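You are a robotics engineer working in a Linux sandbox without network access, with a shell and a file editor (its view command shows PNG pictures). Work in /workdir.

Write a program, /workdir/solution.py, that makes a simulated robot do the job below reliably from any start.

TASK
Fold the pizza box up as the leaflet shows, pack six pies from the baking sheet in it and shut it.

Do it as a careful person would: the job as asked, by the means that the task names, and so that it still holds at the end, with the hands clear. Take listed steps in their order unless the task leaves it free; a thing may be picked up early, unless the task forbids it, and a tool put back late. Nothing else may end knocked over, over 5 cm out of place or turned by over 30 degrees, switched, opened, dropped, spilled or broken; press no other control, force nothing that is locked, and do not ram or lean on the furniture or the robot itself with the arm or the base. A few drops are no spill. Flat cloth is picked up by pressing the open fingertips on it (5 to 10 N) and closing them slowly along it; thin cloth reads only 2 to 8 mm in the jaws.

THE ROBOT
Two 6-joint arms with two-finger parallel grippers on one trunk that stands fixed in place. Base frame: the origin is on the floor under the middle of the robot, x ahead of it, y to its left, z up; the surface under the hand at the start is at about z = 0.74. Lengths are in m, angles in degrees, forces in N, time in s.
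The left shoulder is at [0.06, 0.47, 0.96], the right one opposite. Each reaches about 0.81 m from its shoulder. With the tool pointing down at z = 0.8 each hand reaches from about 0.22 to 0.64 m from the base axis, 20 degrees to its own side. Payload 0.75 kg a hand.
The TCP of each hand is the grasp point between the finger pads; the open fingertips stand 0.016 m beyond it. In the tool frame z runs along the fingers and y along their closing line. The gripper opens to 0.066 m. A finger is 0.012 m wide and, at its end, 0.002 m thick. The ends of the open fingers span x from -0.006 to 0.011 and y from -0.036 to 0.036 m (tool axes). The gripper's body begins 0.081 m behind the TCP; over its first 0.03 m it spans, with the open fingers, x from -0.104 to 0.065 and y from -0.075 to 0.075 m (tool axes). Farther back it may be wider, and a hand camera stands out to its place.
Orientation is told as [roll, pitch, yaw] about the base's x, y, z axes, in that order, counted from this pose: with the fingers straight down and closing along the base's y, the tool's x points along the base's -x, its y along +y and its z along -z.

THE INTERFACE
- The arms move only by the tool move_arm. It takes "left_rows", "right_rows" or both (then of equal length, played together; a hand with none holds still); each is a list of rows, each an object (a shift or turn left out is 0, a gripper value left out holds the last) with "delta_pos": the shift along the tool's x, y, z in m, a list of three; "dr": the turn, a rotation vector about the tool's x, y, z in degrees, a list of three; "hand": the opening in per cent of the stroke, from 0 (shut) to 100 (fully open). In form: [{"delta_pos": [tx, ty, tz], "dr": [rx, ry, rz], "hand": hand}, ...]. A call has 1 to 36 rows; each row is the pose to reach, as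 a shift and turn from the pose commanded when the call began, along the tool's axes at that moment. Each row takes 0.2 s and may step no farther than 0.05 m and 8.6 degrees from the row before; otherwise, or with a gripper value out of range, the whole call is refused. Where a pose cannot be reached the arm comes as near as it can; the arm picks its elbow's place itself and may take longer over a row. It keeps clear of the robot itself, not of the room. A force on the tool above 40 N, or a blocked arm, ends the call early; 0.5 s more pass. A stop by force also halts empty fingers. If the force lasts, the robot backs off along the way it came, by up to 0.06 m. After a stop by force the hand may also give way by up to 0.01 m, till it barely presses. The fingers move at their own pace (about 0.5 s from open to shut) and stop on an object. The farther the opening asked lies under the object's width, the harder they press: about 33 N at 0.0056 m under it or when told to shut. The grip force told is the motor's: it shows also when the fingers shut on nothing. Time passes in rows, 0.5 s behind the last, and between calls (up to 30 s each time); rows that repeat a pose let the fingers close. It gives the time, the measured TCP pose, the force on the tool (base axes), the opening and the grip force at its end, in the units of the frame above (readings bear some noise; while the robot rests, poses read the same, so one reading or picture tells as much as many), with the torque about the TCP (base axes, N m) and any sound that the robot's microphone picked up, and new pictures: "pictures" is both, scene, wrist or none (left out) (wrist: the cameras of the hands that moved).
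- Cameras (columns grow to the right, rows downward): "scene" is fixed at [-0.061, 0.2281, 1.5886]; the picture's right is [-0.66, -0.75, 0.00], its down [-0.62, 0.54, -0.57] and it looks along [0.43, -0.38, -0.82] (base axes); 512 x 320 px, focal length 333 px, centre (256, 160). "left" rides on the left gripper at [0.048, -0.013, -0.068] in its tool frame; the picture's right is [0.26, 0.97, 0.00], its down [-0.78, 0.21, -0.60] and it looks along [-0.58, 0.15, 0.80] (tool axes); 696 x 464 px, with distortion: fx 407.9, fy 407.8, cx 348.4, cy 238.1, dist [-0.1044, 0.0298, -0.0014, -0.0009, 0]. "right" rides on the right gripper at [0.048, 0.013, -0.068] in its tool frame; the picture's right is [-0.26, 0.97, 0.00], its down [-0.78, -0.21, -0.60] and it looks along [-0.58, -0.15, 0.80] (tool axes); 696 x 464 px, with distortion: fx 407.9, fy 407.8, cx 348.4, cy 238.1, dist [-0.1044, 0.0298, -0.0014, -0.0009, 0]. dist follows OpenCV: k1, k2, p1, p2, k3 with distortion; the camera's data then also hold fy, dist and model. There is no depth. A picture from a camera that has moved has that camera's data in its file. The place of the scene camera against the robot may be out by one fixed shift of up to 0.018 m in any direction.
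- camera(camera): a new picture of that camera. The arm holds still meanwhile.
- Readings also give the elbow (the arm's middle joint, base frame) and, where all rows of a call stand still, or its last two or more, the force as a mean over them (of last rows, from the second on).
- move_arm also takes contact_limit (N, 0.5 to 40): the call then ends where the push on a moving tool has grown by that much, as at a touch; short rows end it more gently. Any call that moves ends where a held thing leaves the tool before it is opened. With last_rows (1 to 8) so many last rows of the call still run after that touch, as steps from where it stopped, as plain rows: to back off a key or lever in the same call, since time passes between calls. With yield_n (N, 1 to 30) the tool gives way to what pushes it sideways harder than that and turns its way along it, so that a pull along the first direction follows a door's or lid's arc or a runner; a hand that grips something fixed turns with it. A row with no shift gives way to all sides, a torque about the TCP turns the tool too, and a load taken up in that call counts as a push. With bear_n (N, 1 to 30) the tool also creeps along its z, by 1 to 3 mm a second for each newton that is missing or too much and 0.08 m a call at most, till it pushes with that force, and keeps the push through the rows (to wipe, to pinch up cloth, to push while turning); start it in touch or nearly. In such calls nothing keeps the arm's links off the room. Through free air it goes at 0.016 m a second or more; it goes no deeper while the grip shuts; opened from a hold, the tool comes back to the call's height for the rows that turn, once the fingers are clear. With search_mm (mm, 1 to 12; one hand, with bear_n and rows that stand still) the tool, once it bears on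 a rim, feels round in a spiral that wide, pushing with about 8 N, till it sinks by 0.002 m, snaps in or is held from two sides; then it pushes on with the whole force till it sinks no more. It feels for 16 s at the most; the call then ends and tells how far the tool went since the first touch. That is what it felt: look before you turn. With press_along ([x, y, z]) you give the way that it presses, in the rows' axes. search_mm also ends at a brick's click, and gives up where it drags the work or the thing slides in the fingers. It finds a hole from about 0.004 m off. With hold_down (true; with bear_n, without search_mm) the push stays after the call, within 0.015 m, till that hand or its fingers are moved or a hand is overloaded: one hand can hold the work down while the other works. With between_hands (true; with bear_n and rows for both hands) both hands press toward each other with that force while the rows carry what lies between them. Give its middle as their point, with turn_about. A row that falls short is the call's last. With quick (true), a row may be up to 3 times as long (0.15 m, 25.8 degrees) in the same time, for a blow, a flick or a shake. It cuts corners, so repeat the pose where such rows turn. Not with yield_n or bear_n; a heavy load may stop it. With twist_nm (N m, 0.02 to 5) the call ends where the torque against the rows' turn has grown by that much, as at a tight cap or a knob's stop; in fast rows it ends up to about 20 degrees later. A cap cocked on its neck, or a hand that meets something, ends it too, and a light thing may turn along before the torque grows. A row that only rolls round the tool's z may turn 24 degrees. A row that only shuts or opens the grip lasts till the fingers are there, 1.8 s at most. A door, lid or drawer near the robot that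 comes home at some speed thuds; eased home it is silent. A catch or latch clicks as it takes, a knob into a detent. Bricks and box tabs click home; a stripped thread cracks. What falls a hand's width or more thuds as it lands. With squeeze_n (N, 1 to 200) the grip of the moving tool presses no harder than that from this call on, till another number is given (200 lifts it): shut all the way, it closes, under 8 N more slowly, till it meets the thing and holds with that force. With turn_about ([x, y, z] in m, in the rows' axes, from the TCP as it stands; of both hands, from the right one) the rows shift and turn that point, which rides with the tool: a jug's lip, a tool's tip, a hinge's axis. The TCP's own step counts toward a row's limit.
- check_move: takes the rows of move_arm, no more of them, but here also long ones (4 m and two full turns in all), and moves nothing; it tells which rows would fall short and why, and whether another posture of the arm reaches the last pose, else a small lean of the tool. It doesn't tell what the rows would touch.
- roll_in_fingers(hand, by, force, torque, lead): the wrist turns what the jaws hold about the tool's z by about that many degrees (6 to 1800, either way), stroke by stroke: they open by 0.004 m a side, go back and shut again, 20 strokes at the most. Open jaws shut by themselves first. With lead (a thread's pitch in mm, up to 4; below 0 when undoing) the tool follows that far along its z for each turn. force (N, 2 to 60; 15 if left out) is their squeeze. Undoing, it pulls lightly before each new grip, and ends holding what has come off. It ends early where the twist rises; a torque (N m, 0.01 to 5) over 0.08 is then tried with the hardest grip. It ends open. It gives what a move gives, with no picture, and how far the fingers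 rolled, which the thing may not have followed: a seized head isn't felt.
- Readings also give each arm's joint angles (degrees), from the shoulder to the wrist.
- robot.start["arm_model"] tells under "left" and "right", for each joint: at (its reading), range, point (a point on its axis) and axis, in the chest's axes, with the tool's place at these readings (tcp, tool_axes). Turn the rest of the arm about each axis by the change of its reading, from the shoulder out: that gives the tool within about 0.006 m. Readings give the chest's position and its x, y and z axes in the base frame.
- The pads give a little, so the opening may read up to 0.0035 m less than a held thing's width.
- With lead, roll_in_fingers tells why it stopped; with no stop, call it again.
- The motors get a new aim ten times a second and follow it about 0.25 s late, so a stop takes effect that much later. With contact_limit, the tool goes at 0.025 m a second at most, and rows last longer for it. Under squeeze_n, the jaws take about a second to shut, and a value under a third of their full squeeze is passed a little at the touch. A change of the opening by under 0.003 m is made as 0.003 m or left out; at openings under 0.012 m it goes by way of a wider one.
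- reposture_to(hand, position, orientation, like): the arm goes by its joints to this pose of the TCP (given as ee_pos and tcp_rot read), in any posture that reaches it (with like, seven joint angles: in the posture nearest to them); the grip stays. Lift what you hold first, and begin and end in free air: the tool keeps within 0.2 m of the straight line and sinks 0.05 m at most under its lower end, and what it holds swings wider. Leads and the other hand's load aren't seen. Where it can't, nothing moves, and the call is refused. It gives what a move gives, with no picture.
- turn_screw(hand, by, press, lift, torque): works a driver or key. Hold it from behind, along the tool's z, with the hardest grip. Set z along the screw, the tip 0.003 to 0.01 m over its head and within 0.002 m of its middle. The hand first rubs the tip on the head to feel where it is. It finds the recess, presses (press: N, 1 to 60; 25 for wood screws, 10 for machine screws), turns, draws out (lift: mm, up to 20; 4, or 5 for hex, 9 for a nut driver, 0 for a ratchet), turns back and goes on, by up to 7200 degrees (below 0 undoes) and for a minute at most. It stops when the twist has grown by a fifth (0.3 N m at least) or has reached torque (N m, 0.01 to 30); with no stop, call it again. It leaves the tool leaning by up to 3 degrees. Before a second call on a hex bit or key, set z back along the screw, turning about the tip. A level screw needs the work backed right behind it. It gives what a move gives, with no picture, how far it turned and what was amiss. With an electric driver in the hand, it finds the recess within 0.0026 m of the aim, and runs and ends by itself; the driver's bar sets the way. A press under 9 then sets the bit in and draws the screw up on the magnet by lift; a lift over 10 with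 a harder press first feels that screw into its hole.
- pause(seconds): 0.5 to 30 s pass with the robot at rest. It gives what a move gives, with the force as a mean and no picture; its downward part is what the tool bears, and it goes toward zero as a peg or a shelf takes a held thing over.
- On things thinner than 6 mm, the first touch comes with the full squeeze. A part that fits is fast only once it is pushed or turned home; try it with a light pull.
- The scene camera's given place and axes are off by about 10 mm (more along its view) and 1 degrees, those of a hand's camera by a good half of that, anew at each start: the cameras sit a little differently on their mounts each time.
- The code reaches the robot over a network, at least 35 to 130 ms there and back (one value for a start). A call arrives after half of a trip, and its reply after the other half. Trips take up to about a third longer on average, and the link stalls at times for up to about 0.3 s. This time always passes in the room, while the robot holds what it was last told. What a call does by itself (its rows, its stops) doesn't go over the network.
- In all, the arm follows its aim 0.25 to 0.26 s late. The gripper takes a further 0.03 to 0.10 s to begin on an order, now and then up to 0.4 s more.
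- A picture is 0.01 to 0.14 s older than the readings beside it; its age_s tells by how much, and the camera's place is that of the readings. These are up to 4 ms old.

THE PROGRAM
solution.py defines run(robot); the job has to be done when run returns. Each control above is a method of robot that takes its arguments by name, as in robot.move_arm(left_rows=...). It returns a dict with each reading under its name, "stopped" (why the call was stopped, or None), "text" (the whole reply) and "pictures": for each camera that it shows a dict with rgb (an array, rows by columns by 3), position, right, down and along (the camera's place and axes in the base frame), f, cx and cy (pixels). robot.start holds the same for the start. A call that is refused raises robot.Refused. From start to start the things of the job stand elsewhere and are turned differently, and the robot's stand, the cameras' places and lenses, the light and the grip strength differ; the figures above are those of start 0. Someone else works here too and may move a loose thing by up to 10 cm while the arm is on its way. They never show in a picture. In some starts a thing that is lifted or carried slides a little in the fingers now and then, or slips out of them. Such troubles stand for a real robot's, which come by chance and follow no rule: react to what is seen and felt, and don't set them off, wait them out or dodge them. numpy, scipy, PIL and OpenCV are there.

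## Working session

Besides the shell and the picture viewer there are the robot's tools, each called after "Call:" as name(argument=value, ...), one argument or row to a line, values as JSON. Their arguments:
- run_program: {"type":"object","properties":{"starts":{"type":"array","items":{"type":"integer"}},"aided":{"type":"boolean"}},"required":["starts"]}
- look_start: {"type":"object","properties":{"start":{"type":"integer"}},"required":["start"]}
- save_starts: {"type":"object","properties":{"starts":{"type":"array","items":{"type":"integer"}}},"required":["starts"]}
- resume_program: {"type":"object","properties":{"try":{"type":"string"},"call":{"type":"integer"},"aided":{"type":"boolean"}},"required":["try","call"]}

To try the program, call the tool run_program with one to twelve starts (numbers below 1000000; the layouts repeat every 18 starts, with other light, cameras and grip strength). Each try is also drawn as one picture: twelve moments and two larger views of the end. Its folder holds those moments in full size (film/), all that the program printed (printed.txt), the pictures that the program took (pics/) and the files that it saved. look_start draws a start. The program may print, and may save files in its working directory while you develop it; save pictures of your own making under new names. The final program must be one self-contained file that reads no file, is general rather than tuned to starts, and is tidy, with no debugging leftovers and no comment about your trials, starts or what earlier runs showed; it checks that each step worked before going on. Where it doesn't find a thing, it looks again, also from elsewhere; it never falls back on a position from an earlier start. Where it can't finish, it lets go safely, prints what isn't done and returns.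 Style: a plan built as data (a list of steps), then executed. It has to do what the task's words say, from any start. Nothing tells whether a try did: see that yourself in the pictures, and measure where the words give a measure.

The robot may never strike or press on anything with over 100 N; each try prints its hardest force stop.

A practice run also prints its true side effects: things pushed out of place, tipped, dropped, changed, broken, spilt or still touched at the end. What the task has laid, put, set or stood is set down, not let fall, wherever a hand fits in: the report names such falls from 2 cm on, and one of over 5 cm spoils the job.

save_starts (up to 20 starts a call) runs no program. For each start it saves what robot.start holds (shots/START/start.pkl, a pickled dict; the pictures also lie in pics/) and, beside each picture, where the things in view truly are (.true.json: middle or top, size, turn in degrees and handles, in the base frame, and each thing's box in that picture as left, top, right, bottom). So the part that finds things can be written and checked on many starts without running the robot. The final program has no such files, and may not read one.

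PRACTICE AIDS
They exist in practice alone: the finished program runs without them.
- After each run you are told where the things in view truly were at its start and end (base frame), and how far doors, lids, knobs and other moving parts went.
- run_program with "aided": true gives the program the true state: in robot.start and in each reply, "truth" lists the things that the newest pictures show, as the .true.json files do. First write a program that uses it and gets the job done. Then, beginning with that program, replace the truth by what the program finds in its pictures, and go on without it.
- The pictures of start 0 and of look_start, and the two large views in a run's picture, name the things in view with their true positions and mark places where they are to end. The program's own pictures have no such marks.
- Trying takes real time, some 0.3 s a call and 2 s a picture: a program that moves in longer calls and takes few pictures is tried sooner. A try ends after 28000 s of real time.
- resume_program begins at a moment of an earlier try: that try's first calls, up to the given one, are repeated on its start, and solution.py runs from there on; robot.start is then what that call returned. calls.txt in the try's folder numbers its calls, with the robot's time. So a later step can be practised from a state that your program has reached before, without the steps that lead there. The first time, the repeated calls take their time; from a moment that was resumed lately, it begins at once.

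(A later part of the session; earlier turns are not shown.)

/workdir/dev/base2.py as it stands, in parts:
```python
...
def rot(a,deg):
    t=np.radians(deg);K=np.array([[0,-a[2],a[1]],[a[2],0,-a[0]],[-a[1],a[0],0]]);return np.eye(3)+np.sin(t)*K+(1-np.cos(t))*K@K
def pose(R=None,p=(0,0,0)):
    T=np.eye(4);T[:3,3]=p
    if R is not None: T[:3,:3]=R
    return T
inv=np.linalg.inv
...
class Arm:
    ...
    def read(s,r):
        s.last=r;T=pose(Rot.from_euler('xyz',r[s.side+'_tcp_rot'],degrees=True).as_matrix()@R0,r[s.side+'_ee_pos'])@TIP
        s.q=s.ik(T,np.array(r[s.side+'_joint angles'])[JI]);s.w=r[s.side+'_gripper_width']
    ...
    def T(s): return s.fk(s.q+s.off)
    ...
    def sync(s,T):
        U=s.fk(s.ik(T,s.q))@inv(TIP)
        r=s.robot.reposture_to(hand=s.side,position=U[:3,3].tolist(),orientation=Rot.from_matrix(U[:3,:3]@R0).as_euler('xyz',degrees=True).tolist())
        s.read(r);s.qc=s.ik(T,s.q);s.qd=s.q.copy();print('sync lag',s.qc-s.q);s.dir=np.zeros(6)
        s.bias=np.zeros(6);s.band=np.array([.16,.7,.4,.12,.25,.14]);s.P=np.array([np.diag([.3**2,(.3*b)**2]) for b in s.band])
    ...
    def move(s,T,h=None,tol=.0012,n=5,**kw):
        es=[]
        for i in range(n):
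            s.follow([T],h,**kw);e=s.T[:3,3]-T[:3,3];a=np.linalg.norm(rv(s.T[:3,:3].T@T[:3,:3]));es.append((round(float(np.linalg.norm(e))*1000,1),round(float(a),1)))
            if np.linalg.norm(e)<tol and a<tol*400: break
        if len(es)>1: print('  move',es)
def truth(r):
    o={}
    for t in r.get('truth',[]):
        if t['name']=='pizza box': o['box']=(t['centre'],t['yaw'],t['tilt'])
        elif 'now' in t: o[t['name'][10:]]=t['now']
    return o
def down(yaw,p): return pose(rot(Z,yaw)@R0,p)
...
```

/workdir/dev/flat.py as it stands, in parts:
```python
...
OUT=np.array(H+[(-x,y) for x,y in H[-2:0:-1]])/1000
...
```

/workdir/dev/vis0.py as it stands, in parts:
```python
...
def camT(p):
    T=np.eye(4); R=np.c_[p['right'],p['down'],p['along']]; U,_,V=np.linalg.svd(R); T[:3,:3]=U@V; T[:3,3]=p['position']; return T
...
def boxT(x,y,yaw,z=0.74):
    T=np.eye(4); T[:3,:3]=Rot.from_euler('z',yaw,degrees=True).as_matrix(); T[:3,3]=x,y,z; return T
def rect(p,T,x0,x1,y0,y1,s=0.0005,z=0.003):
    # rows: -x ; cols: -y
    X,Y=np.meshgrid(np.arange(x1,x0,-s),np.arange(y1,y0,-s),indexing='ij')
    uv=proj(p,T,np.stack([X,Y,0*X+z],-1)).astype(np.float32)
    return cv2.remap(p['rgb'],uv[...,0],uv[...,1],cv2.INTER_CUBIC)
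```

```bash
cd /workdir; cat dev/flat.py; cat dev/vis0.py; cat dev/kin.py; cat dev/fing2.py
```

```text
import sys; sys.path.insert(0,'/workdir/dev')
from vis0 import *
from scipy.optimize import least_squares
from scipy.ndimage import map_coordinates, gaussian_filter1d
H=[(0,212),(37,212),(40,215),(71,215),(74,212),(95,212),(98,164.6),(98,157.7),(104.5,157.7),(104.5,161.2),(141.5,161.2),(150.8,141),(150.8,103.3),(152.5,103.3),(152.5,-103.3),(150.8,-103.3),(150.8,-141),(141.5,-160.6),(104.5,-160.6),(101.6,-157.3),(97,-157.3),(97,-164),(106,-167),(115,-174),(124,-184),(133,-196),(140.5,-211),(140.5,-337.5),(99,-352),(97,-360.2),(92,-360.2),(81,-402.5),(0,-402.5)]
OUT=np.array(H+[(-x,y) for x,y in H[-2:0:-1]])/1000
def samples(step=0.008):
    P=[];N=[]
    for a,b in zip(OUT,np.roll(OUT,-1,0)):
        l=np.linalg.norm(b-a)
        if l<0.012: continue
        d=(b-a)/l;n=max(1,int(l/step))
        for t in (np.arange(n)+.5)/n: P.append(a+(b-a)*t);N.append([-d[1],d[0]])
    return np.array(P),np.array(N)
SP,SN=samples()
segs=[((.1016,-.1),(.1016,.1)),((-.1016,-.1),(-.1016,.1)),((-.095,-.1066),(.095,-.1066)),((-.09,-.1573),(.09,-.1573)),((-.08,-.3602),(.08,-.3602)),((.097,-.17),(.097,-.34)),((-.097,-.17),(-.097,-.34)),((-.09,.1611),(.09,.1611)),((.04,.0998),(.072,.0998)),((-.04,.0998),(-.072,.0998))]
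def upd(T,x):
    U=T.copy();U[:3,:3]=Rot.from_rotvec(x[:3]).as_matrix()@T[:3,:3];U[:3,3]+=x[3:];return U
def maps(p):
    im=p['rgb'].astype(np.float32); b=cv2.GaussianBlur(im,(0,0),1.0); R,G,B=b[...,0],b[...,1],b[...,2]
    y=(R-B)/(R+B+20); br=b.max(2)
    g=cv2.cvtColor(im,cv2.COLOR_RGB2GRAY); tex=cv2.blur(abs(g-cv2.GaussianBlur(g,(0,0),3)),(15,15))/(cv2.blur(g,(15,15))+30)
    tb=(tex>0.03)&(br>60)&(y<0.2)
    w=np.median(b[tb],0) if tb.sum()>500 else np.ones(3); w=w/w.mean()
    b=b/w; R,G,B=b[...,0],b[...,1],b[...,2]
    O=np.minimum(G-B,0.75*(R-B)); y=O/(G+B+20)
    card=(y>0.085)&(R>G)&(br>50)
    lvl=np.median(br[card]) if card.sum()>100 else 150
    dark=cv2.morphologyEx(((br<0.42*lvl)&(y<0.085)).astype(np.uint8),cv2.MORPH_OPEN,np.ones((15,15)))
    return O,card,cv2.dilate(dark,np.ones((9,9)))>0,G
def samp(a,uv,order=1,cval=0): return map_coordinates(a,[uv[...,1],uv[...,0]],order=order,cval=cval)
def coarse(p,T,M):
    O,card,dark,_=M; s=0.004
    v=np.where(dark,0,np.where(card,1.,-1.)).astype(np.float32)
    X,Y=np.meshgrid(np.arange(-.3,.3,s),np.arange(-.56,.36,s)); 
    best=(-1e9,)
    for dz in (-0.025,-0.012,0,0.012):
      for a in np.radians(np.arange(-8,8.1,2)):
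        U=upd(T,np.r_[0,0,a,0,0,dz]); W=np.dstack([X,Y,0*X]); ok=((W-U[:3,3])@U[:3,2]>0.6*np.linalg.norm(W-U[:3,3],axis=2))
        uv=proj(p,U,W).astype(np.float32); im=cv2.remap(v,uv[...,0],uv[...,1],cv2.INTER_LINEAR)*ok
        t=np.zeros((190,110),np.uint8); cv2.fillPoly(t,[np.round((OUT-[-.22,-.48])/s*16).astype(np.int32)],1,shift=4)
        r=cv2.matchTemplate(im.astype(np.float32),t.astype(np.float32),cv2.TM_CCORR); _,m,_,l=cv2.minMaxLoc(r)
        m=m/((im>0).sum()+1)
        if m>best[0]: best=(m,upd(U,np.r_[0,0,0,-(l[0]*s-.08),-(l[1]*s-.08),0]))
    return best[1]
def refine(p,T,M,ranges=(14,9,5,3,3),draw=None):
    O,card,dark,G=M; T0=T.copy(); bad=dark.astype(np.float32)
    for rg in ranges:
        z=np.where(((T[:2,3]-SP)*SN).sum(1)>0,0.001,0.003)
        P=np.c_[SP,z]; N=np.c_[SN,0*z]; kind=np.zeros(len(P))
        if rg<=5:
            for a,b in segs:
                a,b=np.array(a),np.array(b);l=np.linalg.norm(b-a);d=(b-a)/l
                for t in (np.arange(int(l/.01))+.5)/int(l/.01):
                    P=np.r_[P,[np.r_[a+(b-a)*t,.003 if l>.05 else .002]]];N=np.r_[N,[[-d[1],d[0],0]]];kind=np.r_[kind,1]
        ok=(P-T[:3,3])@T[:3,2]>0.65*np.linalg.norm(P-T[:3,3],axis=1); P,N,kind=P[ok],N[ok],kind[ok]
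        u=proj(p,T,P); t=proj(p,T,P+0.001*np.c_[-N[:,1],N[:,0],N[:,2]])-u; t/=np.linalg.norm(t,axis=1)[:,None]
        n=np.c_[t[:,1],-t[:,0]]; n*=np.sign(((proj(p,T,P+0.001*N)-u)*n).sum(1))[:,None]
        s=np.arange(-rg-6,rg+6.1,0.5); uv=u[:,None,None]+s[None,:,None,None]*n[:,None,None]+np.arange(-4,5,2)[None,None,:,None]*t[:,None,None]
        ok=samp(bad,uv,0,1).max((1,2))<.5
        e=-gaussian_filter1d(samp(O,uv).mean(2),2.5,axis=1,order=1); r=gaussian_filter1d(samp(G,uv).mean(2),5,axis=1,order=2)
        e=np.where(kind[:,None]>0,r*30,e); e[:,:11]=-1;e[:,-11:]=-1; i=e.argmax(1); k=np.arange(len(i))
        ok&=(e[k,i]>0.7)&(i>11)&(i<len(s)-12)
        off=s[i]+0.25*(e[k,i-1]-e[k,np.minimum(i+1,len(s)-1)])/(e[k,i-1]+e[k,np.minimum(i+1,len(s)-1)]-2*e[k,i]-1e-9)
        q=(u+off[:,None]*n)[ok];P,n=P[ok],n[ok]
        f=lambda x:np.r_[((proj(p,upd(T,x),P)-q)*n).sum(1),x[:3]*3,x[3:]*10]
        r=least_squares(f,np.zeros(6),loss='cauchy',f_scale=max(rg/5,.6)); T=upd(T,r.x)
    C=np.linalg.inv(r.jac.T@r.jac)*0.25
    return T,len(P),np.median(abs(r.fun)),C
def overlay(p,T):
    im=p['rgb'].copy()
    P=np.c_[SP,0*SP[:,0]+.003];ok=(P-T[:3,3])@T[:3,2]>0.65*np.linalg.norm(P-T[:3,3],axis=1)
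    for u in proj(p,T,P[ok]): cv2.circle(im,tuple(np.round(u).astype(int).tolist()),2,(0,0,255),-1)
    return im
if __name__=='__main__':
  BP=np.load('/workdir/dev/boxposes.npy'); np.set_printoptions(suppress=True,linewidth=150)
  for st in map(int,sys.argv[2:]):
    L=pickle.load(open(f'runs/{sys.argv[1]}_start{st}/log.pkl','rb')); B=boxT(*BP[st]); ims=[]; out=[]
    for o in L:
        p=o['pictures']['right']; T0=np.linalg.inv(B)@camT(p); M=maps(p)
        T=coarse(p,T0,M); T,n,e,C=refine(p,T,M)
        if st==int(sys.argv[2]): print(n,round(e,2),(np.sqrt(np.diag(C))[3:]*1000).round(1),((T[:3,3]-T0[:3,3])*1000).round(1),Rot.from_matrix(T[:3,:3]@T0[:3,:3].T).as_rotvec(degrees=True).round(2),o['right_joint angles'])
        ims.append(cv2.resize(overlay(p,T),(348,232),interpolation=cv2.INTER_AREA))
        out.append(dict(T=B@T,T0=camT(p),C=C,n=n,e=e,q=o['right_joint angles'],pos=o['right_ee_pos'],rpy=o['right_tcp_rot'],cmd=o.get('cmd'),force=o['right_force'],mom=o['right_moment']))
    pickle.dump(out,open(f'dev/cal{st}.pkl','wb'))
    cv2.imwrite(f'pics/cal{st}.png',np.vstack([np.hstack(ims[i*4:i*4+4]) for i in range(6)])[...,::-1])
import numpy as np, cv2, pickle
from scipy.spatial.transform import Rotation as Rot
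def camT(p):
    T=np.eye(4); R=np.c_[p['right'],p['down'],p['along']]; U,_,V=np.linalg.svd(R); T[:3,:3]=U@V; T[:3,3]=p['position']; return T
def proj(p,T,X):
    X=np.asarray(X,float); c=(X-T[:3,3])@T[:3,:3]
    x,y=c[...,0]/c[...,2],c[...,1]/c[...,2]
    if 'dist' in p:
        k1,k2,p1,p2,k3=p['dist']; r=x*x+y*y; s=1+r*(k1+r*(k2+r*k3))
        x,y=x*s+2*p1*x*y+p2*(r+2*x*x), y*s+p1*(r+2*y*y)+2*p2*x*y
    return np.stack([p['f']*x+p['cx'],p.get('fy',p['f'])*y+p['cy']],-1)
def boxT(x,y,yaw,z=0.74):
    T=np.eye(4); T[:3,:3]=Rot.from_euler('z',yaw,degrees=True).as_matrix(); T[:3,3]=x,y,z; return T
def rect(p,T,x0,x1,y0,y1,s=0.0005,z=0.003):
    # rows: -x ; cols: -y
    X,Y=np.meshgrid(np.arange(x1,x0,-s),np.arange(y1,y0,-s),indexing='ij')
    uv=proj(p,T,np.stack([X,Y,0*X+z],-1)).astype(np.float32)
    return cv2.remap(p['rgb'],uv[...,0],uv[...,1],cv2.INTER_CUBIC)
import sys; sys.path.insert(0,'/workdir/dev')
from vis0 import *
from base0 import rpy2R
from scipy.optimize import least_squares
np.set_printoptions(suppress=True,linewidth=170,precision=2)
J=[0,1,3,4,5,6]
def rotm(a,t):
    K=np.array([[0,-a[2],a[1]],[a[2],0,-a[0]],[-a[1],a[0],0]]);return np.eye(3)+np.sin(t)*K+(1-np.cos(t))*K@K
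def mk(st,side):
    m=st['arm_model'][side]; o=np.array([0,0,.96])
    ax=np.array(m['axis'])[J]; ax/=np.linalg.norm(ax,axis=1)[:,None]
    T=np.eye(4);U,_,V=np.linalg.svd(np.array(m['tool_axes']).T);T[:3,:3]=U@V;T[:3,3]=m['tcp']+o
    return dict(at=np.array(m['at'])[J],pt=np.array(m['point'])[J]+o,ax=ax,T=T)
def fk(m,q):
    R=np.eye(3);t=np.zeros(3);P=[];A=[]
    for a,p,d in zip(m['ax'],m['pt'],np.radians(q-m['at'])):
        P.append(R@p+t);A.append(R@a);r=rotm(a,d);t=t+R@(p-r@p);R=R@r
    T=np.eye(4);T[:3,:3]=R;T[:3,3]=t
    return T@m['T'],np.array(P),np.array(A)
def upd(T,x):
    D=np.eye(4);D[:3,:3]=Rot.from_rotvec(x[:3],degrees=True).as_matrix();D[:3,3]=x[3:]/1000;return T@D
def grav(m,q):
    T,P,A=fk(m,q)
    ms=[(1,(P[1]+P[2])/2*.0+P[1]*.3+P[2]*.7,.79),(2,P[2]*.4+P[3]*.6,.32),(3,P[3]*.2+P[4]*.8,.41),(4,P[4]*.5+P[5]*.5,.115),(5,T[:3,3]-T[:3,2]*.11-T[:3,0]*.005,.6)]
    return np.array([sum(np.cross(c-P[j],[0,0,-9.81*w])@A[j] for k,c,w in ms if k>=j) for j in range(6)])
if __name__=='__main__':
  for s in (0,7,2):
    st=pickle.load(open(f'shots/{s}/start.pkl','rb'));m=mk(st,'right')
    if s==0:
        T,P,A=fk(m,np.zeros(6));print(T.round(4),P*1000,A,sep='\n')
    D=pickle.load(open(f'dev/cal{s}.pkl','rb'))[:23]
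    for d in D:
        d['q']=np.array(d['q'])[J];T=fk(m,d['q'])[0];d['fe']=(T[:3,3]-d['pos'])*1000;d['g']=grav(m,d['q'])
        d['X']=np.linalg.inv(T)@d['T0']
    print('fk err',np.abs([d['fe'] for d in D]).max(0))
    D=[d for d in D if d['n']>90]
    X=D[0]['X'];print(X[:3,3]*1000)
    for name,use in (('off',[0]),('off+sag',[0,1]),('off+sag+lash',[0,1,2])):
        def res(x,raw=False):
            r=[]
            for d in D:
                dq=x[6:12]+(1 in use)*x[12:18]*d['g']+(2 in use)*x[18:24]*np.tanh(d['g']/.05)
                T=upd(fk(m,d['q']+dq)[0]@d['X'],x[:6])
                e=np.r_[Rot.from_matrix(d['T'][:3,:3]@T[:3,:3].T).as_rotvec(degrees=True),(d['T'][:3,3]-T[:3,3])*1000]
                r.append(e if raw else e/[.2,.2,.2,1,1,1])
            return np.array(r) if raw else np.r_[np.ravel(r),x[:3]/1,x[3:6]/6,x[6:12]/3,x[12:18]/3,x[18:]/1]
        x=least_squares(res,np.zeros(24),loss='soft_l1').x
        r=res(x,True);print(s,name,len(D),'med',np.median(abs(r),0),'max',abs(r).max(0));print('    cam',x[:6],'off',x[6:12],'sag',x[12:18],'lash',x[18:])
    if s==0:
        for d,e in zip(D,r): print(e,d['g'],'cmd-read',(d['cmd'][0]-d['pos'])*1000 if d['cmd'] else '')
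from kin import *
from scipy.ndimage import map_coordinates, gaussian_filter1d
from scipy.sparse import lil_matrix
def samp(a,uv,order=1): return map_coordinates(a,[uv[...,1],uv[...,0]],order=order,mode='nearest')
def XN(side):
    s=1 if side=='right' else -1
    X=np.eye(4);X[:3,:3]=Rot.from_euler('xyz',[-36.65,0,90+s*14.8],degrees=True).as_matrix();X[:3,3]=[.0475,s*.0125,-.0671];return X
def pts(g,w):
    x0,x1,t,k1,j1,k2,j2,k3,j3=g; P=[];D=[]
    for sg in (1,-1):
        for a,d,ls in (((x0,0,16),(-k1,j1,-1),np.linspace(2,26,10)),((x1,t,16),(k2,j2,-1),np.linspace(2,18,8)),((x0,0,16),(1,0,0),np.linspace(2,10,6))):
            for l in ls:
                p=np.array(a)+l*np.array(d);P.append([p[0],sg*(p[1]+w*500),p[2]]);D.append([d[0],sg*d[1],d[2]])
    return np.array(P)/1000,np.array(D)/1000
def geom(p,X,g,w):
    P,D=pts(g,w);u=proj(p,X,P);t=proj(p,X,P+D*.1)-u;t/=np.linalg.norm(t,axis=1)[:,None];n=np.c_[t[:,1],-t[:,0]]
    c=proj(p,X,np.array([[0,sg*(w/2+.003),.004] for sg in (1,-1)]));c=np.repeat(c,len(P)//2,0)
    n*=np.sign(((u-c)*n).sum(1))[:,None]
    return u,n
def assoc(p,X,g,w,rg):
    G=np.log(cv2.GaussianBlur(p['rgb'].astype(np.float32).mean(2),(0,0),.7)+30);u,n=geom(p,X,g,w);s=np.arange(-rg-3,rg+3.1,.25)
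    pr=np.exp(samp(G,u[:,None]+s[None,:,None]*n[:,None]));e=gaussian_filter1d(pr,4,axis=1,order=1)/gaussian_filter1d(pr,16,axis=1)**.5;e[:,:12]=e[:,-12:]=0
    return u+s[e.argmax(1)][:,None]*n,n
def coarse(p,X,g,w):
    G=np.log(cv2.GaussianBlur(p['rgb'].astype(np.float32).mean(2),(0,0),2)+20);P,_=pts(g,w);u,n=geom(p,X,g,w)
    a=np.arange(-14,14.1,1);d=np.stack(np.meshgrid(a,a,np.arange(-20,21,1.5)),-1).reshape(-1,3)
    U=proj(p,X,P[None]-(d@X[:3,:3].T/1000)[:,None]);sc=np.minimum(samp(G,U+4*n,0)-samp(G,U-4*n,0),.6).mean(1)
    return np.r_[0,0,0,d[sc.argmax()]],sc.max()
V=[];C=[]
g=np.array([-6,6,1.2,.25,.03,.25,.3,0,0])
for s in range(18):
    st=pickle.load(open(f'shots/{s}/start.pkl','rb'))
    for side in ('right','left'):
        x,sc=coarse(st['pictures'][side],XN(side),g,.0659)
        C.append(x);V.append((len(C)-1,side,st['pictures'][side],.0659))
        if side=='right' and s in (0,2,7):
            L=pickle.load(open(f'runs/003_start{s}/log.pkl','rb'))
            for o in L[-5:-1]: V.append((len(C)-1,side,o['pictures'][side],o['right_gripper_width']))
C=np.array(C)
for rg in (16,10,6,3,2):
    Q=[assoc(p,upd(XN(side),C[i]),g,w,rg) for i,side,p,w in V]
    def res(x):
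        c=x[9:].reshape(-1,6)
        return np.r_[np.concatenate([((proj(p,upd(XN(side),c[i]),pts(x[:9],w)[0])-q)*n).sum(1) for (i,side,p,w),(q,n) in zip(V,Q)]),(c/[.7,.7,.7,8,8,8]).ravel()*.4,x[7:9]]
    x0=np.r_[g,C.ravel()];S=lil_matrix((len(res(x0)),len(x0)));S[:,:9]=1
    for k,v in enumerate(V): S[k*48:k*48+48,9+v[0]*6:15+v[0]*6]=1
    for k in range(C.size): S[len(V)*48+k,9+k]=1
    r=least_squares(res,x0,jac_sparsity=S,loss='soft_l1',f_scale=.5,x_scale='jac',max_nfev=30);g=r.x[:9];C=r.x[9:].reshape(-1,6)
    print(g.round(3).tolist(),np.median(abs(r.fun)))
print(C.mean(0),C.std(0));print(C[[0,4,14]]);print(np.median(abs(r.fun[:len(V)*48]).reshape(-1,48),1))
```

```bash
cd /workdir; cat dev/base2.py > solution.py; cat >> solution.py <<'EOF'
def run(robot):
    A=Arm(robot,'right',robot.start);A.off=np.array([-0.54,-0.48,0.61,1.76,-0.82,1.05])
    B=pose(rot(Z,-1.92),(.3683,-.277,.7412))
    def show(tag):
        r=A.last;T=inv(B)@A.T;a=T@[0,A.w/2,0,1];b=T@[0,-A.w/2,0,1];t=truth(r);bx=(inv(B)@np.r_[t['box'][0],1])[0]
        print(f"{tag} in {(a[0]-bx)*1000:.1f} {a[2]*1000:.1f} out {(b[0]-bx)*1000:.1f} {b[2]*1000:.1f} F{r['right_force'][0]:.0f},{r['right_force'][2]:.0f} w{A.w*1000:.1f} g{r['right_grip_force']} bx{bx*1000:.0f} a{t.get('left side')} {r['stopped'] or ''}")
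    def at(tilt,p,w,outer):  # pose with one tip at p; tilt>0: outer up
        return B@pose(p=p)@pose(rot(Y,-tilt))@down(90,(-w/2 if outer else w/2,0,0))
    def bear(rows,F,**kw):
        A.read(robot.move_arm(right_rows=rows,bear_n=F,hold_down=True,press_along=(A.T[:3,:3].T@-Z).tolist(),**kw))
    for F,N,rolls in ((22,14,(5,5,5)),(28,20,(15,)),(28,20,(30,))):
        t=truth(A.last);B=pose(rot(Z,t['box'][1]%360-180),t['box'][0][:2]+[.7412]) if 'box' in t else B
        w=.066
        A.sync(at(-3,(.157,0,.08),w,1))
        A.move(at(-3,(.157,0,.03),w,1),w,tol=.004,squeeze_n=N,pictures='wrist')
        A.move(at(-3,(.157,0,.008),w,1),step=.008,tol=.003)
        bear([{}]*8,F);show('bear')
        bear([{'hand':65}]*6,F);show('close')
        sg=np.sign((A.T[:3,:3].T@-B[:3,1])[0])
        for r in rolls:
            n=int(np.ceil(r/3))
            bear([{'dr':[sg*r*(i+1)/n,0,0]} for i in range(n)],F,turn_about=[.0035,A.w/2,.016]);show('roll')
        bear([{'hand':100}]*3,8,pictures='both');show('open')
        A.read(robot.move_arm(right_rows=[{'delta_pos':(A.T[:3,:3].T@Z*.02*i).tolist()} for i in (1,2,3,4)]));show('up')
EOF
```

```text
(no output)
```

Call:
run_program(
  starts=[0],
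  aided=true,
)

```text
start 0: the program ran to its end; ended at 58 s after 32 calls; force stops 0; side effects: none; picture: runs/010_start0/film.png
truly, at the start (base frame, m): pizza box middle [0.368, -0.277, 0.741], turned 178.0 degrees; pie middle [0.316, 0.184, 0.755], turned -74.0 degrees; pizza box inside top [0.368, -0.279, 0.743], turned 178.0 degrees; pie middle [0.413, 0.118, 0.755], turned 138.0 degrees; pie middle [0.479, 0.215, 0.755], turned -148.0 degrees; pie middle [0.331, 0.102, 0.755], turned 175.0 degrees; pie middle [0.494, 0.134, 0.755], turned 101.0 degrees; pie middle [0.397, 0.2, 0.755], turned -111.0 degrees; baking sheet middle [0.405, 0.159, 0.744], turned 101.0 degrees; pizza box front wall middle [0.373, -0.145, 0.741], turned to -0.0 degrees (shut 90.0, open 0.0); pizza box wall top middle [0.374, -0.116, 0.741], turned to -0.0 degrees (shut 90.0, open 0.0); pizza box right front ear middle [0.246, -0.14, 0.741], turned to -0.0 degrees (shut 90.0, open 0.0); pizza box inner wall middle [0.375, -0.088, 0.741], turned to 0.0 degrees (shut 90.0, open 0.0); pizza box right side middle [0.241, -0.273, 0.741], turned to 0.0 degrees (shut 90.0, open 0.0); pizza box left front ear middle [0.5, -0.149, 0.741], turned to -0.0 degrees (shut 90.0, open 0.0); pizza box left side middle [0.495, -0.281, 0.741], turned to 0.0 degrees (shut 90.0, open 0.0)
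truly, at the end (base frame, m): pizza box middle [0.368, -0.285, 0.742], turned 180.0 degrees; pie middle [0.316, 0.184, 0.755], turned -74.0 degrees; pizza box inside top [0.367, -0.287, 0.743], turned 180.0 degrees; pie middle [0.413, 0.118, 0.755], turned 138.0 degrees; pie middle [0.479, 0.215, 0.755], turned -148.0 degrees; pie middle [0.331, 0.102, 0.755], turned 175.0 degrees; pie middle [0.494, 0.134, 0.755], turned 101.0 degrees; pie middle [0.397, 0.2, 0.755], turned -111.0 degrees; pizza box left side middle [0.495, -0.286, 0.744], turned to 5.7 degrees (shut 90.0, open 0.0); pizza box left front ear middle [0.495, -0.153, 0.744], turned to 0.1 degrees (shut 90.0, open 0.0); pizza box left back ear middle [0.494, -0.417, 0.744], turned to 0.1 degrees (shut 90.0, open 0.0); pizza box front wall middle [0.368, -0.153, 0.742], turned to 0.0 degrees (shut 90.0, open 0.0); pizza box back wall middle [0.367, -0.418, 0.742], turned to -0.0 degrees (shut 90.0, open 0.0); pizza box wall top middle [0.368, -0.124, 0.742], turned to -0.0 degrees (shut 90.0, open 0.0); pizza box inner wall middle [0.368, -0.096, 0.742], turned to -0.0 degrees (shut 90.0, open 0.0); pizza box right side middle [0.24, -0.285, 0.742], turned to 0.0 degrees (shut 90.0, open 0.0)
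truly, parts that move: pizza box front wall turns from 90 (shut) to 0 (open) degrees: -0 at the start, -0 to 0.1 on the way, 0 at the end; pizza box wall top turns from 90 (shut) to 0 (open) degrees: -0 at the start, -0 to -0 on the way, -0 at the end; pizza box right front ear turns from 90 (shut) to 0 (open) degrees: -0 at the start, -0 to -0 on the way, -0 at the end; pizza box inner wall turns from 90 (shut) to 0 (open) degrees: 0 at the start, 0 to 0 on the way, -0 at the end; pizza box right side turns from 90 (shut) to 0 (open) degrees: 0 at the start, 0 to 0 on the way, 0 at the end; pizza box left front ear turns from 90 (shut) to 0 (open) degrees: -0 at the start, -0 to 0.1 on the way, 0.1 at the end; pizza box left side turns from 90 (shut) to 0 (open) degrees: 0 at the start, 0 to 16.4 on the way, 5.7 at the end; pizza box left back ear turns from 90 (shut) to 0 (open) degrees: 0 at the start, 0 to 0.1 on the way, 0.1 at the end
sync lag [-0.03 -0.39  0.02  0.22 -0.61 -0.15]
  move [(11.1, 1.8), (11.7, 1.2), (3.9, 0.4)]
bear in 95.5 2.8 out 159.5 -0.1 F-19,25 w64.1 g0.0 bx-0 a0.0 
close in 95.1 2.9 out 152.7 0.7 F-6,20 w57.6 g12.0 bx6 a0.2 
roll in 95.2 2.7 out 152.8 5.2 F-7,26 w57.6 g10.8 bx6 a5.5 
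roll in 94.3 3.1 out 137.0 9.5 F-2,15 w43.2 g0.9 bx17 a0.0 
roll in 95.0 3.1 out 137.4 13.2 F-8,28 w43.6 g2.0 bx17 a0.0 
open in 94.2 3.4 out 157.0 19.4 F6,8 w64.8 g0.0 bx13 a0.1 
up in 87.0 60.1 out 151.7 72.7 F1,-4 w65.9 g0.1 bx6 a0.1 
sync lag [-0.08 -0.29 -0.81  0.29  0.3  -0.1 ]
  move [(11.9, 1.3), (7.8, 1.1), (2.7, 0.1)]
bear in 94.7 2.7 out 157.7 -0.3 F-17,34 w63.0 g0.0 bx0 a0.1 
close in 97.9 2.6 out 152.6 0.4 F-8,28 w54.7 g19.1 bx4 a0.2 
roll in 98.0 2.7 out 150.7 14.6 F-12,32 w54.0 g19.4 bx4 a16.4 
open in 96.9 3.3 out 160.8 17.8 F3,6 w65.5 g0.1 bx1 a0.9 
up in 89.9 62.4 out 154.8 73.8 F1,-3 w65.9 g0.0 bx-3 a0.9 
sync lag [-0.06 -0.39 -0.7   0.29  0.29 -0.09]
  move [(10.6, 1.4), (5.7, 0.6), (2.5, 0.4)]
bear in 93.8 2.6 out 157.1 -0.3 F-18,34 w63.4 g0.0 bx0 a0.9 
close in 93.6 2.7 out 152.5 0.1 F-7,28 w59.0 g18.3 bx3 a1.0 
roll in 97.8 3.4 out 135.2 23.4 F-7,22 w42.5 g0.0 bx10 a5.7 
open in 96.8 3.6 out 153.5 34.1 F8,9 w64.4 g0.0 bx7 a5.7 
up in 91.0 59.3 out 150.7 87.3 F0,-5 w65.9 g0.0 bx-2 a5.7
```

```bash
cd /workdir
python3 - <<'EOF'
import json,glob,numpy as np
BP=np.load('dev/boxposes.npy')
for s in range(18):
    d={}
    for f in glob.glob(f'shots/{s}/pics/*.true.json'):
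        j=json.load(open(f))
        for t in (j if isinstance(j,list) else j.get('things',j)):
            d.setdefault(t['name'],t)
    sh=d.get('baking sheet')
    print(s,BP[s].round(3),sh and (sh['centre'],sh['yaw']),[ (k,v.get('centre')) for k,v in d.items() if not k.startswith('pi') and k!='baking sheet'])
print(json.dumps(json.load(open('shots/0/pics/000_scene.true.json')))[:2500])
EOF
```

```text
0 [ 0.368 -0.277 -1.921] ([0.405, 0.159, 0.744], 101.0) []
1 [  0.398  -0.317 -13.657] ([0.325, 0.131, 0.744], 155.0) []
2 [  0.45   -0.35  -13.105] None []
3 [ 0.329 -0.243  8.323] ([0.351, 0.113, 0.744], 124.0) [('box leaflet', [0.63, -0.429, 0.873])]
4 [  0.3    -0.274 -19.455] ([0.399, 0.172, 0.744], -144.0) []
5 [ 0.393 -0.109 17.502] ([0.561, 0.212, 0.744], 80.0) []
6 [  0.412  -0.314 -22.699] ([0.475, 0.182, 0.744], 153.0) []
7 [  0.467  -0.282 -14.139] ([0.512, 0.06, 0.744], -76.0) []
8 [  0.43   -0.295 -14.196] ([0.343, 0.092, 0.744], -85.0) []
9 [ 0.303 -0.294 10.757] ([0.358, 0.182, 0.744], 115.0) []
10 [ 0.314 -0.386 -2.788] ([0.371, 0.08, 0.744], -90.0) []
11 [  0.385  -0.356 -26.855] ([0.466, 0.029, 0.744], 99.0) []
12 [  0.404  -0.238 -20.154] ([0.368, 0.117, 0.744], -51.0) []
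13 [ 0.348 -0.313  1.847] ([0.322, 0.01, 0.744], -86.0) []
14 [ 0.3   -0.251 19.348] ([0.363, 0.142, 0.744], 43.0) [('box leaflet', [0.651, -0.27, 0.873])]
15 [ 0.393 -0.24  19.593] ([0.457, 0.142, 0.744], -111.0) []
16 [ 0.287 -0.304 14.898] ([0.39, 0.067, 0.744], 173.0) []
17 [ 0.429 -0.147 -8.265] ([0.525, 0.179, 0.744], 78.0) []
{"time_s": 0.0, "things": [{"name": "pizza box", "centre": [0.368, -0.277, 0.741], "size": [0.203, 0.213, 0.003], "yaw": 178.0, "tilt": 0, "foot_top_z": [0.74, 0.743], "box": [249, 115, 341, 188]}, {"name": "pie", "centre": [0.316, 0.184, 0.755], "size": [0.05, 0.05, 0.022], "yaw": -74.0, "tilt": 0, "foot_top_z": [0.744, 0.766], "box": [171, 241, 191, 260]}, {"name": "pizza box inside", "top": [0.368, -0.279, 0.743], "size": [0.176, 0.176], "yaw": 178.0}, {"name": "pie", "centre": [0.413, 0.118, 0.755], "size": [0.05, 0.05, 0.022], "yaw": 138.0, "tilt": 0, "foot_top_z": [0.744, 0.766], "box": [172, 201, 191, 218]}, {"name": "pie", "centre": [0.479, 0.215, 0.755], "size": [0.05, 0.05, 0.022], "yaw": -148.0, "tilt": 0, "foot_top_z": [0.744, 0.766], "box": [129, 206, 148, 223]}, {"name": "pie", "centre": [0.331, 0.102, 0.755], "size": [0.05, 0.05, 0.022], "yaw": 175.0, "tilt": 0, "foot_top_z": [0.744, 0.766], "box": [194, 218, 213, 236]}, {"name": "pie", "centre": [0.494, 0.134, 0.755], "size": [0.05, 0.05, 0.022], "yaw": 101.0, "tilt": 0, "foot_top_z": [0.744, 0.766], "box": [152, 186, 170, 202]}, {"name": "pie", "centre": [0.397, 0.2, 0.755], "size": [0.05, 0.05, 0.022], "yaw": -111.0, "tilt": 0, "foot_top_z": [0.744, 0.766], "box": [149, 222, 169, 241]}, {"name": "baking sheet", "centre": [0.405, 0.159, 0.744], "size": [0.17, 0.26, 0.009], "yaw": 101.0, "tilt": 0, "foot_top_z": [0.74, 0.749], "box": [119, 179, 225, 274]}, {"name": "pizza box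 front wall", "centre": [0.373, -0.145, 0.741], "moves": "turns", "axis": [1.0, -0.03, 0.0], "pivot": [0.372, -0.17, 0.741], "now": -0.0, "shut_open": [90.0, 0.0], "box": [236, 146, 291, 198]}, {"name": "pizza box wall top", "centre": [0.374, -0.116, 0.741], "moves": "turns", "axis": [1.0, -0.03, 0.0], "pivot": [0.374, -0.119, 0.741], "now": -0.0, "shut_open": [90.0, 0.0], "box": [235, 155, 277, 199]}, {"name": "pizza box right front ear", "centre": [0.246, -0.14, 0.741], "handles": [[0.251, -0.118, 0.741]], "moves": "turns", "axis": [1.0, -0.03, 0.0], "pivot": [0.244, -0.169, 0.741], "now": -0.0, "shut_open": [90.0, 0.0], "box": [277, 188, 303, 209]}, {"name": "pizza box inner wall", "centre": [0.375, -0.088, 0.741], "handles": [[0.375, -0.07, 0.741]], "moves": "turns", "axis": [1.0, -0.03, 0.0], "pivot": [0.374, -0.113, 0.741], "now": 0.0, "shut_open": [90.0, 0.0], "box": [223, 156, 275, 207]}, {"name": "pizza box right side", "centre": [0.241, -0.273, 0.741], "moves": "turns", "axis": [0.03, 1.0, 0.0], "pivot": [0.26
```

View /workdir/runs/010_start0/film.png

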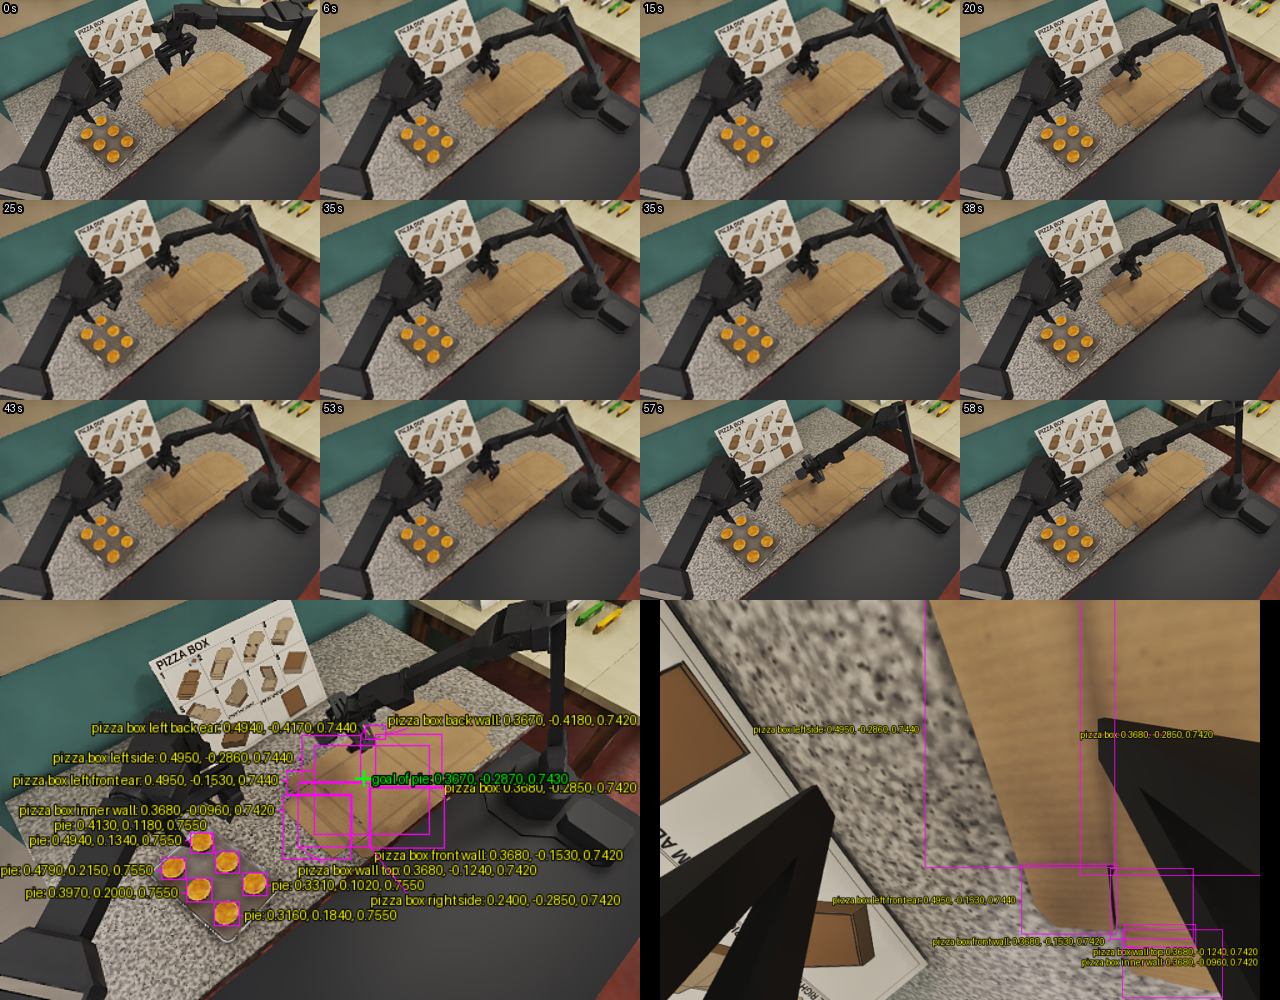

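```bash
cd /workdir; ls -la pics | head -50; python3 - <<'EOF'
import json,glob
seen={}
for f in sorted(glob.glob('shots/*/pics/*.true.json')):
    for t in json.load(open(f))['things']:
        if t['name'] not in seen and f.startswith('shots/0/'): seen[t['name']]=1; t.pop('box',0); print(t)
for f in sorted(glob.glob('shots/*/pics/*.true.json')):
    for t in json.load(open(f))['things']:
        if t['name'] not in seen: seen[t['name']]=1; t.pop('box',0); print(f[:8],t)
EOF
```

```text
total 18424
drwxr-xr-x 2 agent agent    4096 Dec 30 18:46 .
drwxr-xr-x 7 agent agent    4096 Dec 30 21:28 ..
-rw-r--r-- 1 agent agent  135177 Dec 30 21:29 a.png
-rw-r--r-- 1 agent agent 2274454 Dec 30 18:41 b.png
-rw-r--r-- 1 agent agent 2016574 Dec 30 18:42 blank.png
-rw-r--r-- 1 agent agent 2783251 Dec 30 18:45 cal0.png
-rw-r--r-- 1 agent agent 3233118 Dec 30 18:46 cal2.png
-rw-r--r-- 1 agent agent 3254289 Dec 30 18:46 cal7.png
-rw-r--r-- 1 agent agent 2613512 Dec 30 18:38 m0.png
-rw-r--r-- 1 agent agent 2526894 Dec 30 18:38 m1.png
{'name': 'pizza box', 'centre': [0.368, -0.277, 0.741], 'size': [0.203, 0.213, 0.003], 'yaw': 178.0, 'tilt': 0, 'foot_top_z': [0.74, 0.743]}
{'name': 'pie', 'centre': [0.316, 0.184, 0.755], 'size': [0.05, 0.05, 0.022], 'yaw': -74.0, 'tilt': 0, 'foot_top_z': [0.744, 0.766]}
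{'name': 'pizza box inside', 'top': [0.368, -0.279, 0.743], 'size': [0.176, 0.176], 'yaw': 178.0}
{'name': 'baking sheet', 'centre': [0.405, 0.159, 0.744], 'size': [0.17, 0.26, 0.009], 'yaw': 101.0, 'tilt': 0, 'foot_top_z': [0.74, 0.749]}
{'name': 'pizza box front wall', 'centre': [0.373, -0.145, 0.741], 'moves': 'turns', 'axis': [1.0, -0.03, 0.0], 'pivot': [0.372, -0.17, 0.741], 'now': -0.0, 'shut_open': [90.0, 0.0]}
{'name': 'pizza box wall top', 'centre': [0.374, -0.116, 0.741], 'moves': 'turns', 'axis': [1.0, -0.03, 0.0], 'pivot': [0.374, -0.119, 0.741], 'now': -0.0, 'shut_open': [90.0, 0.0]}
{'name': 'pizza box right front ear', 'centre': [0.246, -0.14, 0.741], 'handles': [[0.251, -0.118, 0.741]], 'moves': 'turns', 'axis': [1.0, -0.03, 0.0], 'pivot': [0.244, -0.169, 0.741], 'now': -0.0, 'shut_open': [90.0, 0.0]}
{'name': 'pizza box inner wall', 'centre': [0.375, -0.088, 0.741], 'handles': [[0.375, -0.07, 0.741]], 'moves': 'turns', 'axis': [1.0, -0.03, 0.0], 'pivot': [0.374, -0.113, 0.741], 'now': 0.0, 'shut_open': [90.0, 0.0]}
{'name': 'pizza box right side', 'centre': [0.241, -0.273, 0.741], 'moves': 'turns', 'axis': [0.03, 1.0, 0.0], 'pivot': [0.267, -0.273, 0.741], 'now': 0.0, 'shut_open': [90.0, 0.0]}
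{'name': 'pizza box left front ear', 'centre': [0.5, -0.149, 0.741], 'handles': [[0.49, -0.126, 0.741]], 'moves': 'turns', 'axis': [1.0, -0.03, 0.0], 'pivot': [0.499, -0.178, 0.741], 'now': -0.0, 'shut_open': [90.0, 0.0]}
{'name': 'pizza box left side', 'centre': [0.495, -0.281, 0.741], 'moves': 'turns', 'axis': [-0.03, -1.0, 0.0], 'pivot': [0.47, -0.28, 0.741], 'now': 0.0, 'shut_open': [90.0, 0.0]}
shots/10 {'name': 'pizza box left back ear', 'centre': [0.434, -0.524, 0.741], 'handles': [[0.423, -0.546, 0.741]], 'moves': 'turns', 'axis': [-1.0, 0.05, 0.0], 'pivot': [0.436, -0.496, 0.741], 'now': 0.0, 'shut_open': [90.0, 0.0]}
shots/14 {'name': 'box leaflet', 'centre': [0.651, -0.27, 0.873], 'size': [0.42, 0.193, 0.265], 'yaw': -72.0, 'tilt': 0, 'foot_top_z': [0.74, 1.005]}
shots/16 {'name': 'pizza box back wall', 'centre': [0.321, -0.431, 0.741], 'moves': 'turns', 'axis': [-0.97, -0.26, 0.0], 'pivot': [0.315, -0.407, 0.741], 'now': -0.0, 'shut_open': [90.0, 0.0]}
shots/17 {'name': 'pizza box right back ear', 'centre': [0.284, -0.259, 0.741], 'handles': [[0.285, -0.281, 0.741]], 'moves': 'turns', 'axis': [-0.99, 0.14, 0.0], 'pivot': [0.287, -0.231, 0.741], 'now': 0.0, 'shut_open': [90.0, 0.0]}
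```

```bash
cd /workdir; ls runs/010_start0/pics; python3 - <<'EOF'
import cv2,numpy as np,pickle
ims=[]
for s in (3,14,5,9,12,16):
    st=pickle.load(open(f'shots/{s}/start.pkl','rb'))
    ims.append(cv2.resize(st['pictures']['scene']['rgb'],None,fx=1.5,fy=1.5,interpolation=cv2.INTER_CUBIC))
cv2.imwrite('pics/a.png',np.vstack([np.hstack(ims[i:i+2]) for i in (0,2,4)])[...,::-1])
EOF
```

```text
000_left.json
000_left.png
000_right.json
000_right.png
000_scene.json
000_scene.png
002_right.json
002_right.png
003_right.json
003_right.png
004_right.json
004_right.png
013_right.json
013_right.png
013_scene.json
013_scene.png
016_right.json
016_right.png
017_right.json
017_right.png
018_right.json
018_right.png
025_right.json
025_right.png
025_scene.json
025_scene.png
028_right.json
028_right.png
029_right.json
029_right.png
030_right.json
030_right.png
037_right.json
037_right.png
037_scene.json
037_scene.png
```

View /workdir/pics/a.png

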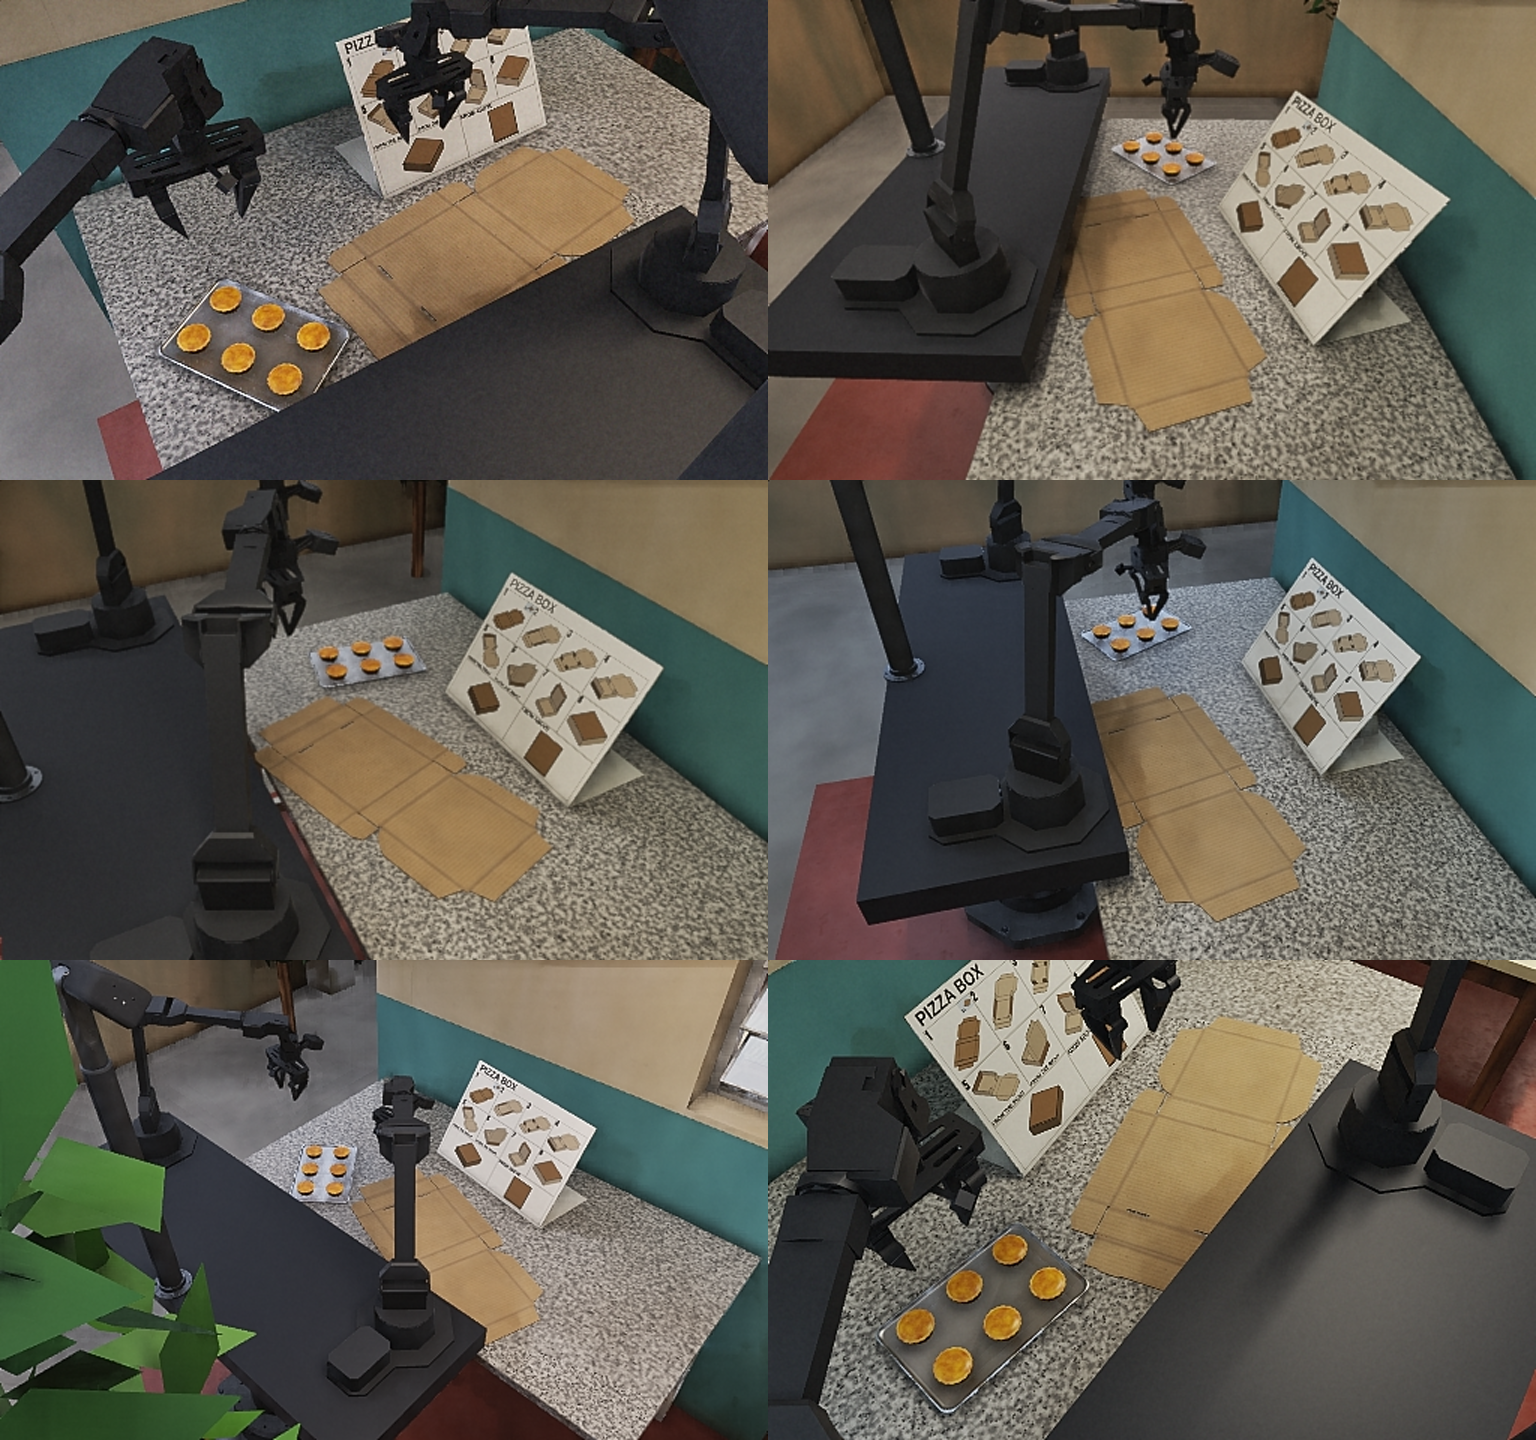

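```bash
cd /workdir; cat > dev/top.py <<'EOF'
from flat import *
BP=np.load('dev/boxposes.npy');ims=[]
for s in range(18):
    st=pickle.load(open(f'shots/{s}/start.pkl','rb'));p=st['pictures']['scene'];T=camT(p)
    sc=.0033
    im=rect(p,T,0,.9,-.95,.45,sc,.74).copy()
    f=lambda P:np.round(np.c_[(.45-P[:,1])/sc,(.9-P[:,0])/sc]).astype(np.int32)
    B=boxT(*BP[s]);cv2.polylines(im,[f(OUT@B[:2,:2].T+B[:2,3])],True,(0,0,255),1)
    cv2.polylines(im,[f(np.array([[.18,-.62],[.18,.45]]))],False,(0,255,0),1)
    for y in(.47,-.47): cv2.circle(im,tuple(f(np.array([[.06,y]]))[0].tolist()),int(.57/sc),(255,0,0),1)
    cv2.putText(im,str(s),(5,20),0,.7,(255,255,0),2);ims.append(im)
cv2.imwrite('pics/a.png',np.vstack([np.hstack(ims[i:i+3]) for i in range(0,18,3)])[...,::-1])
EOF
python3 dev/top.py
```

```text
(no output)
```

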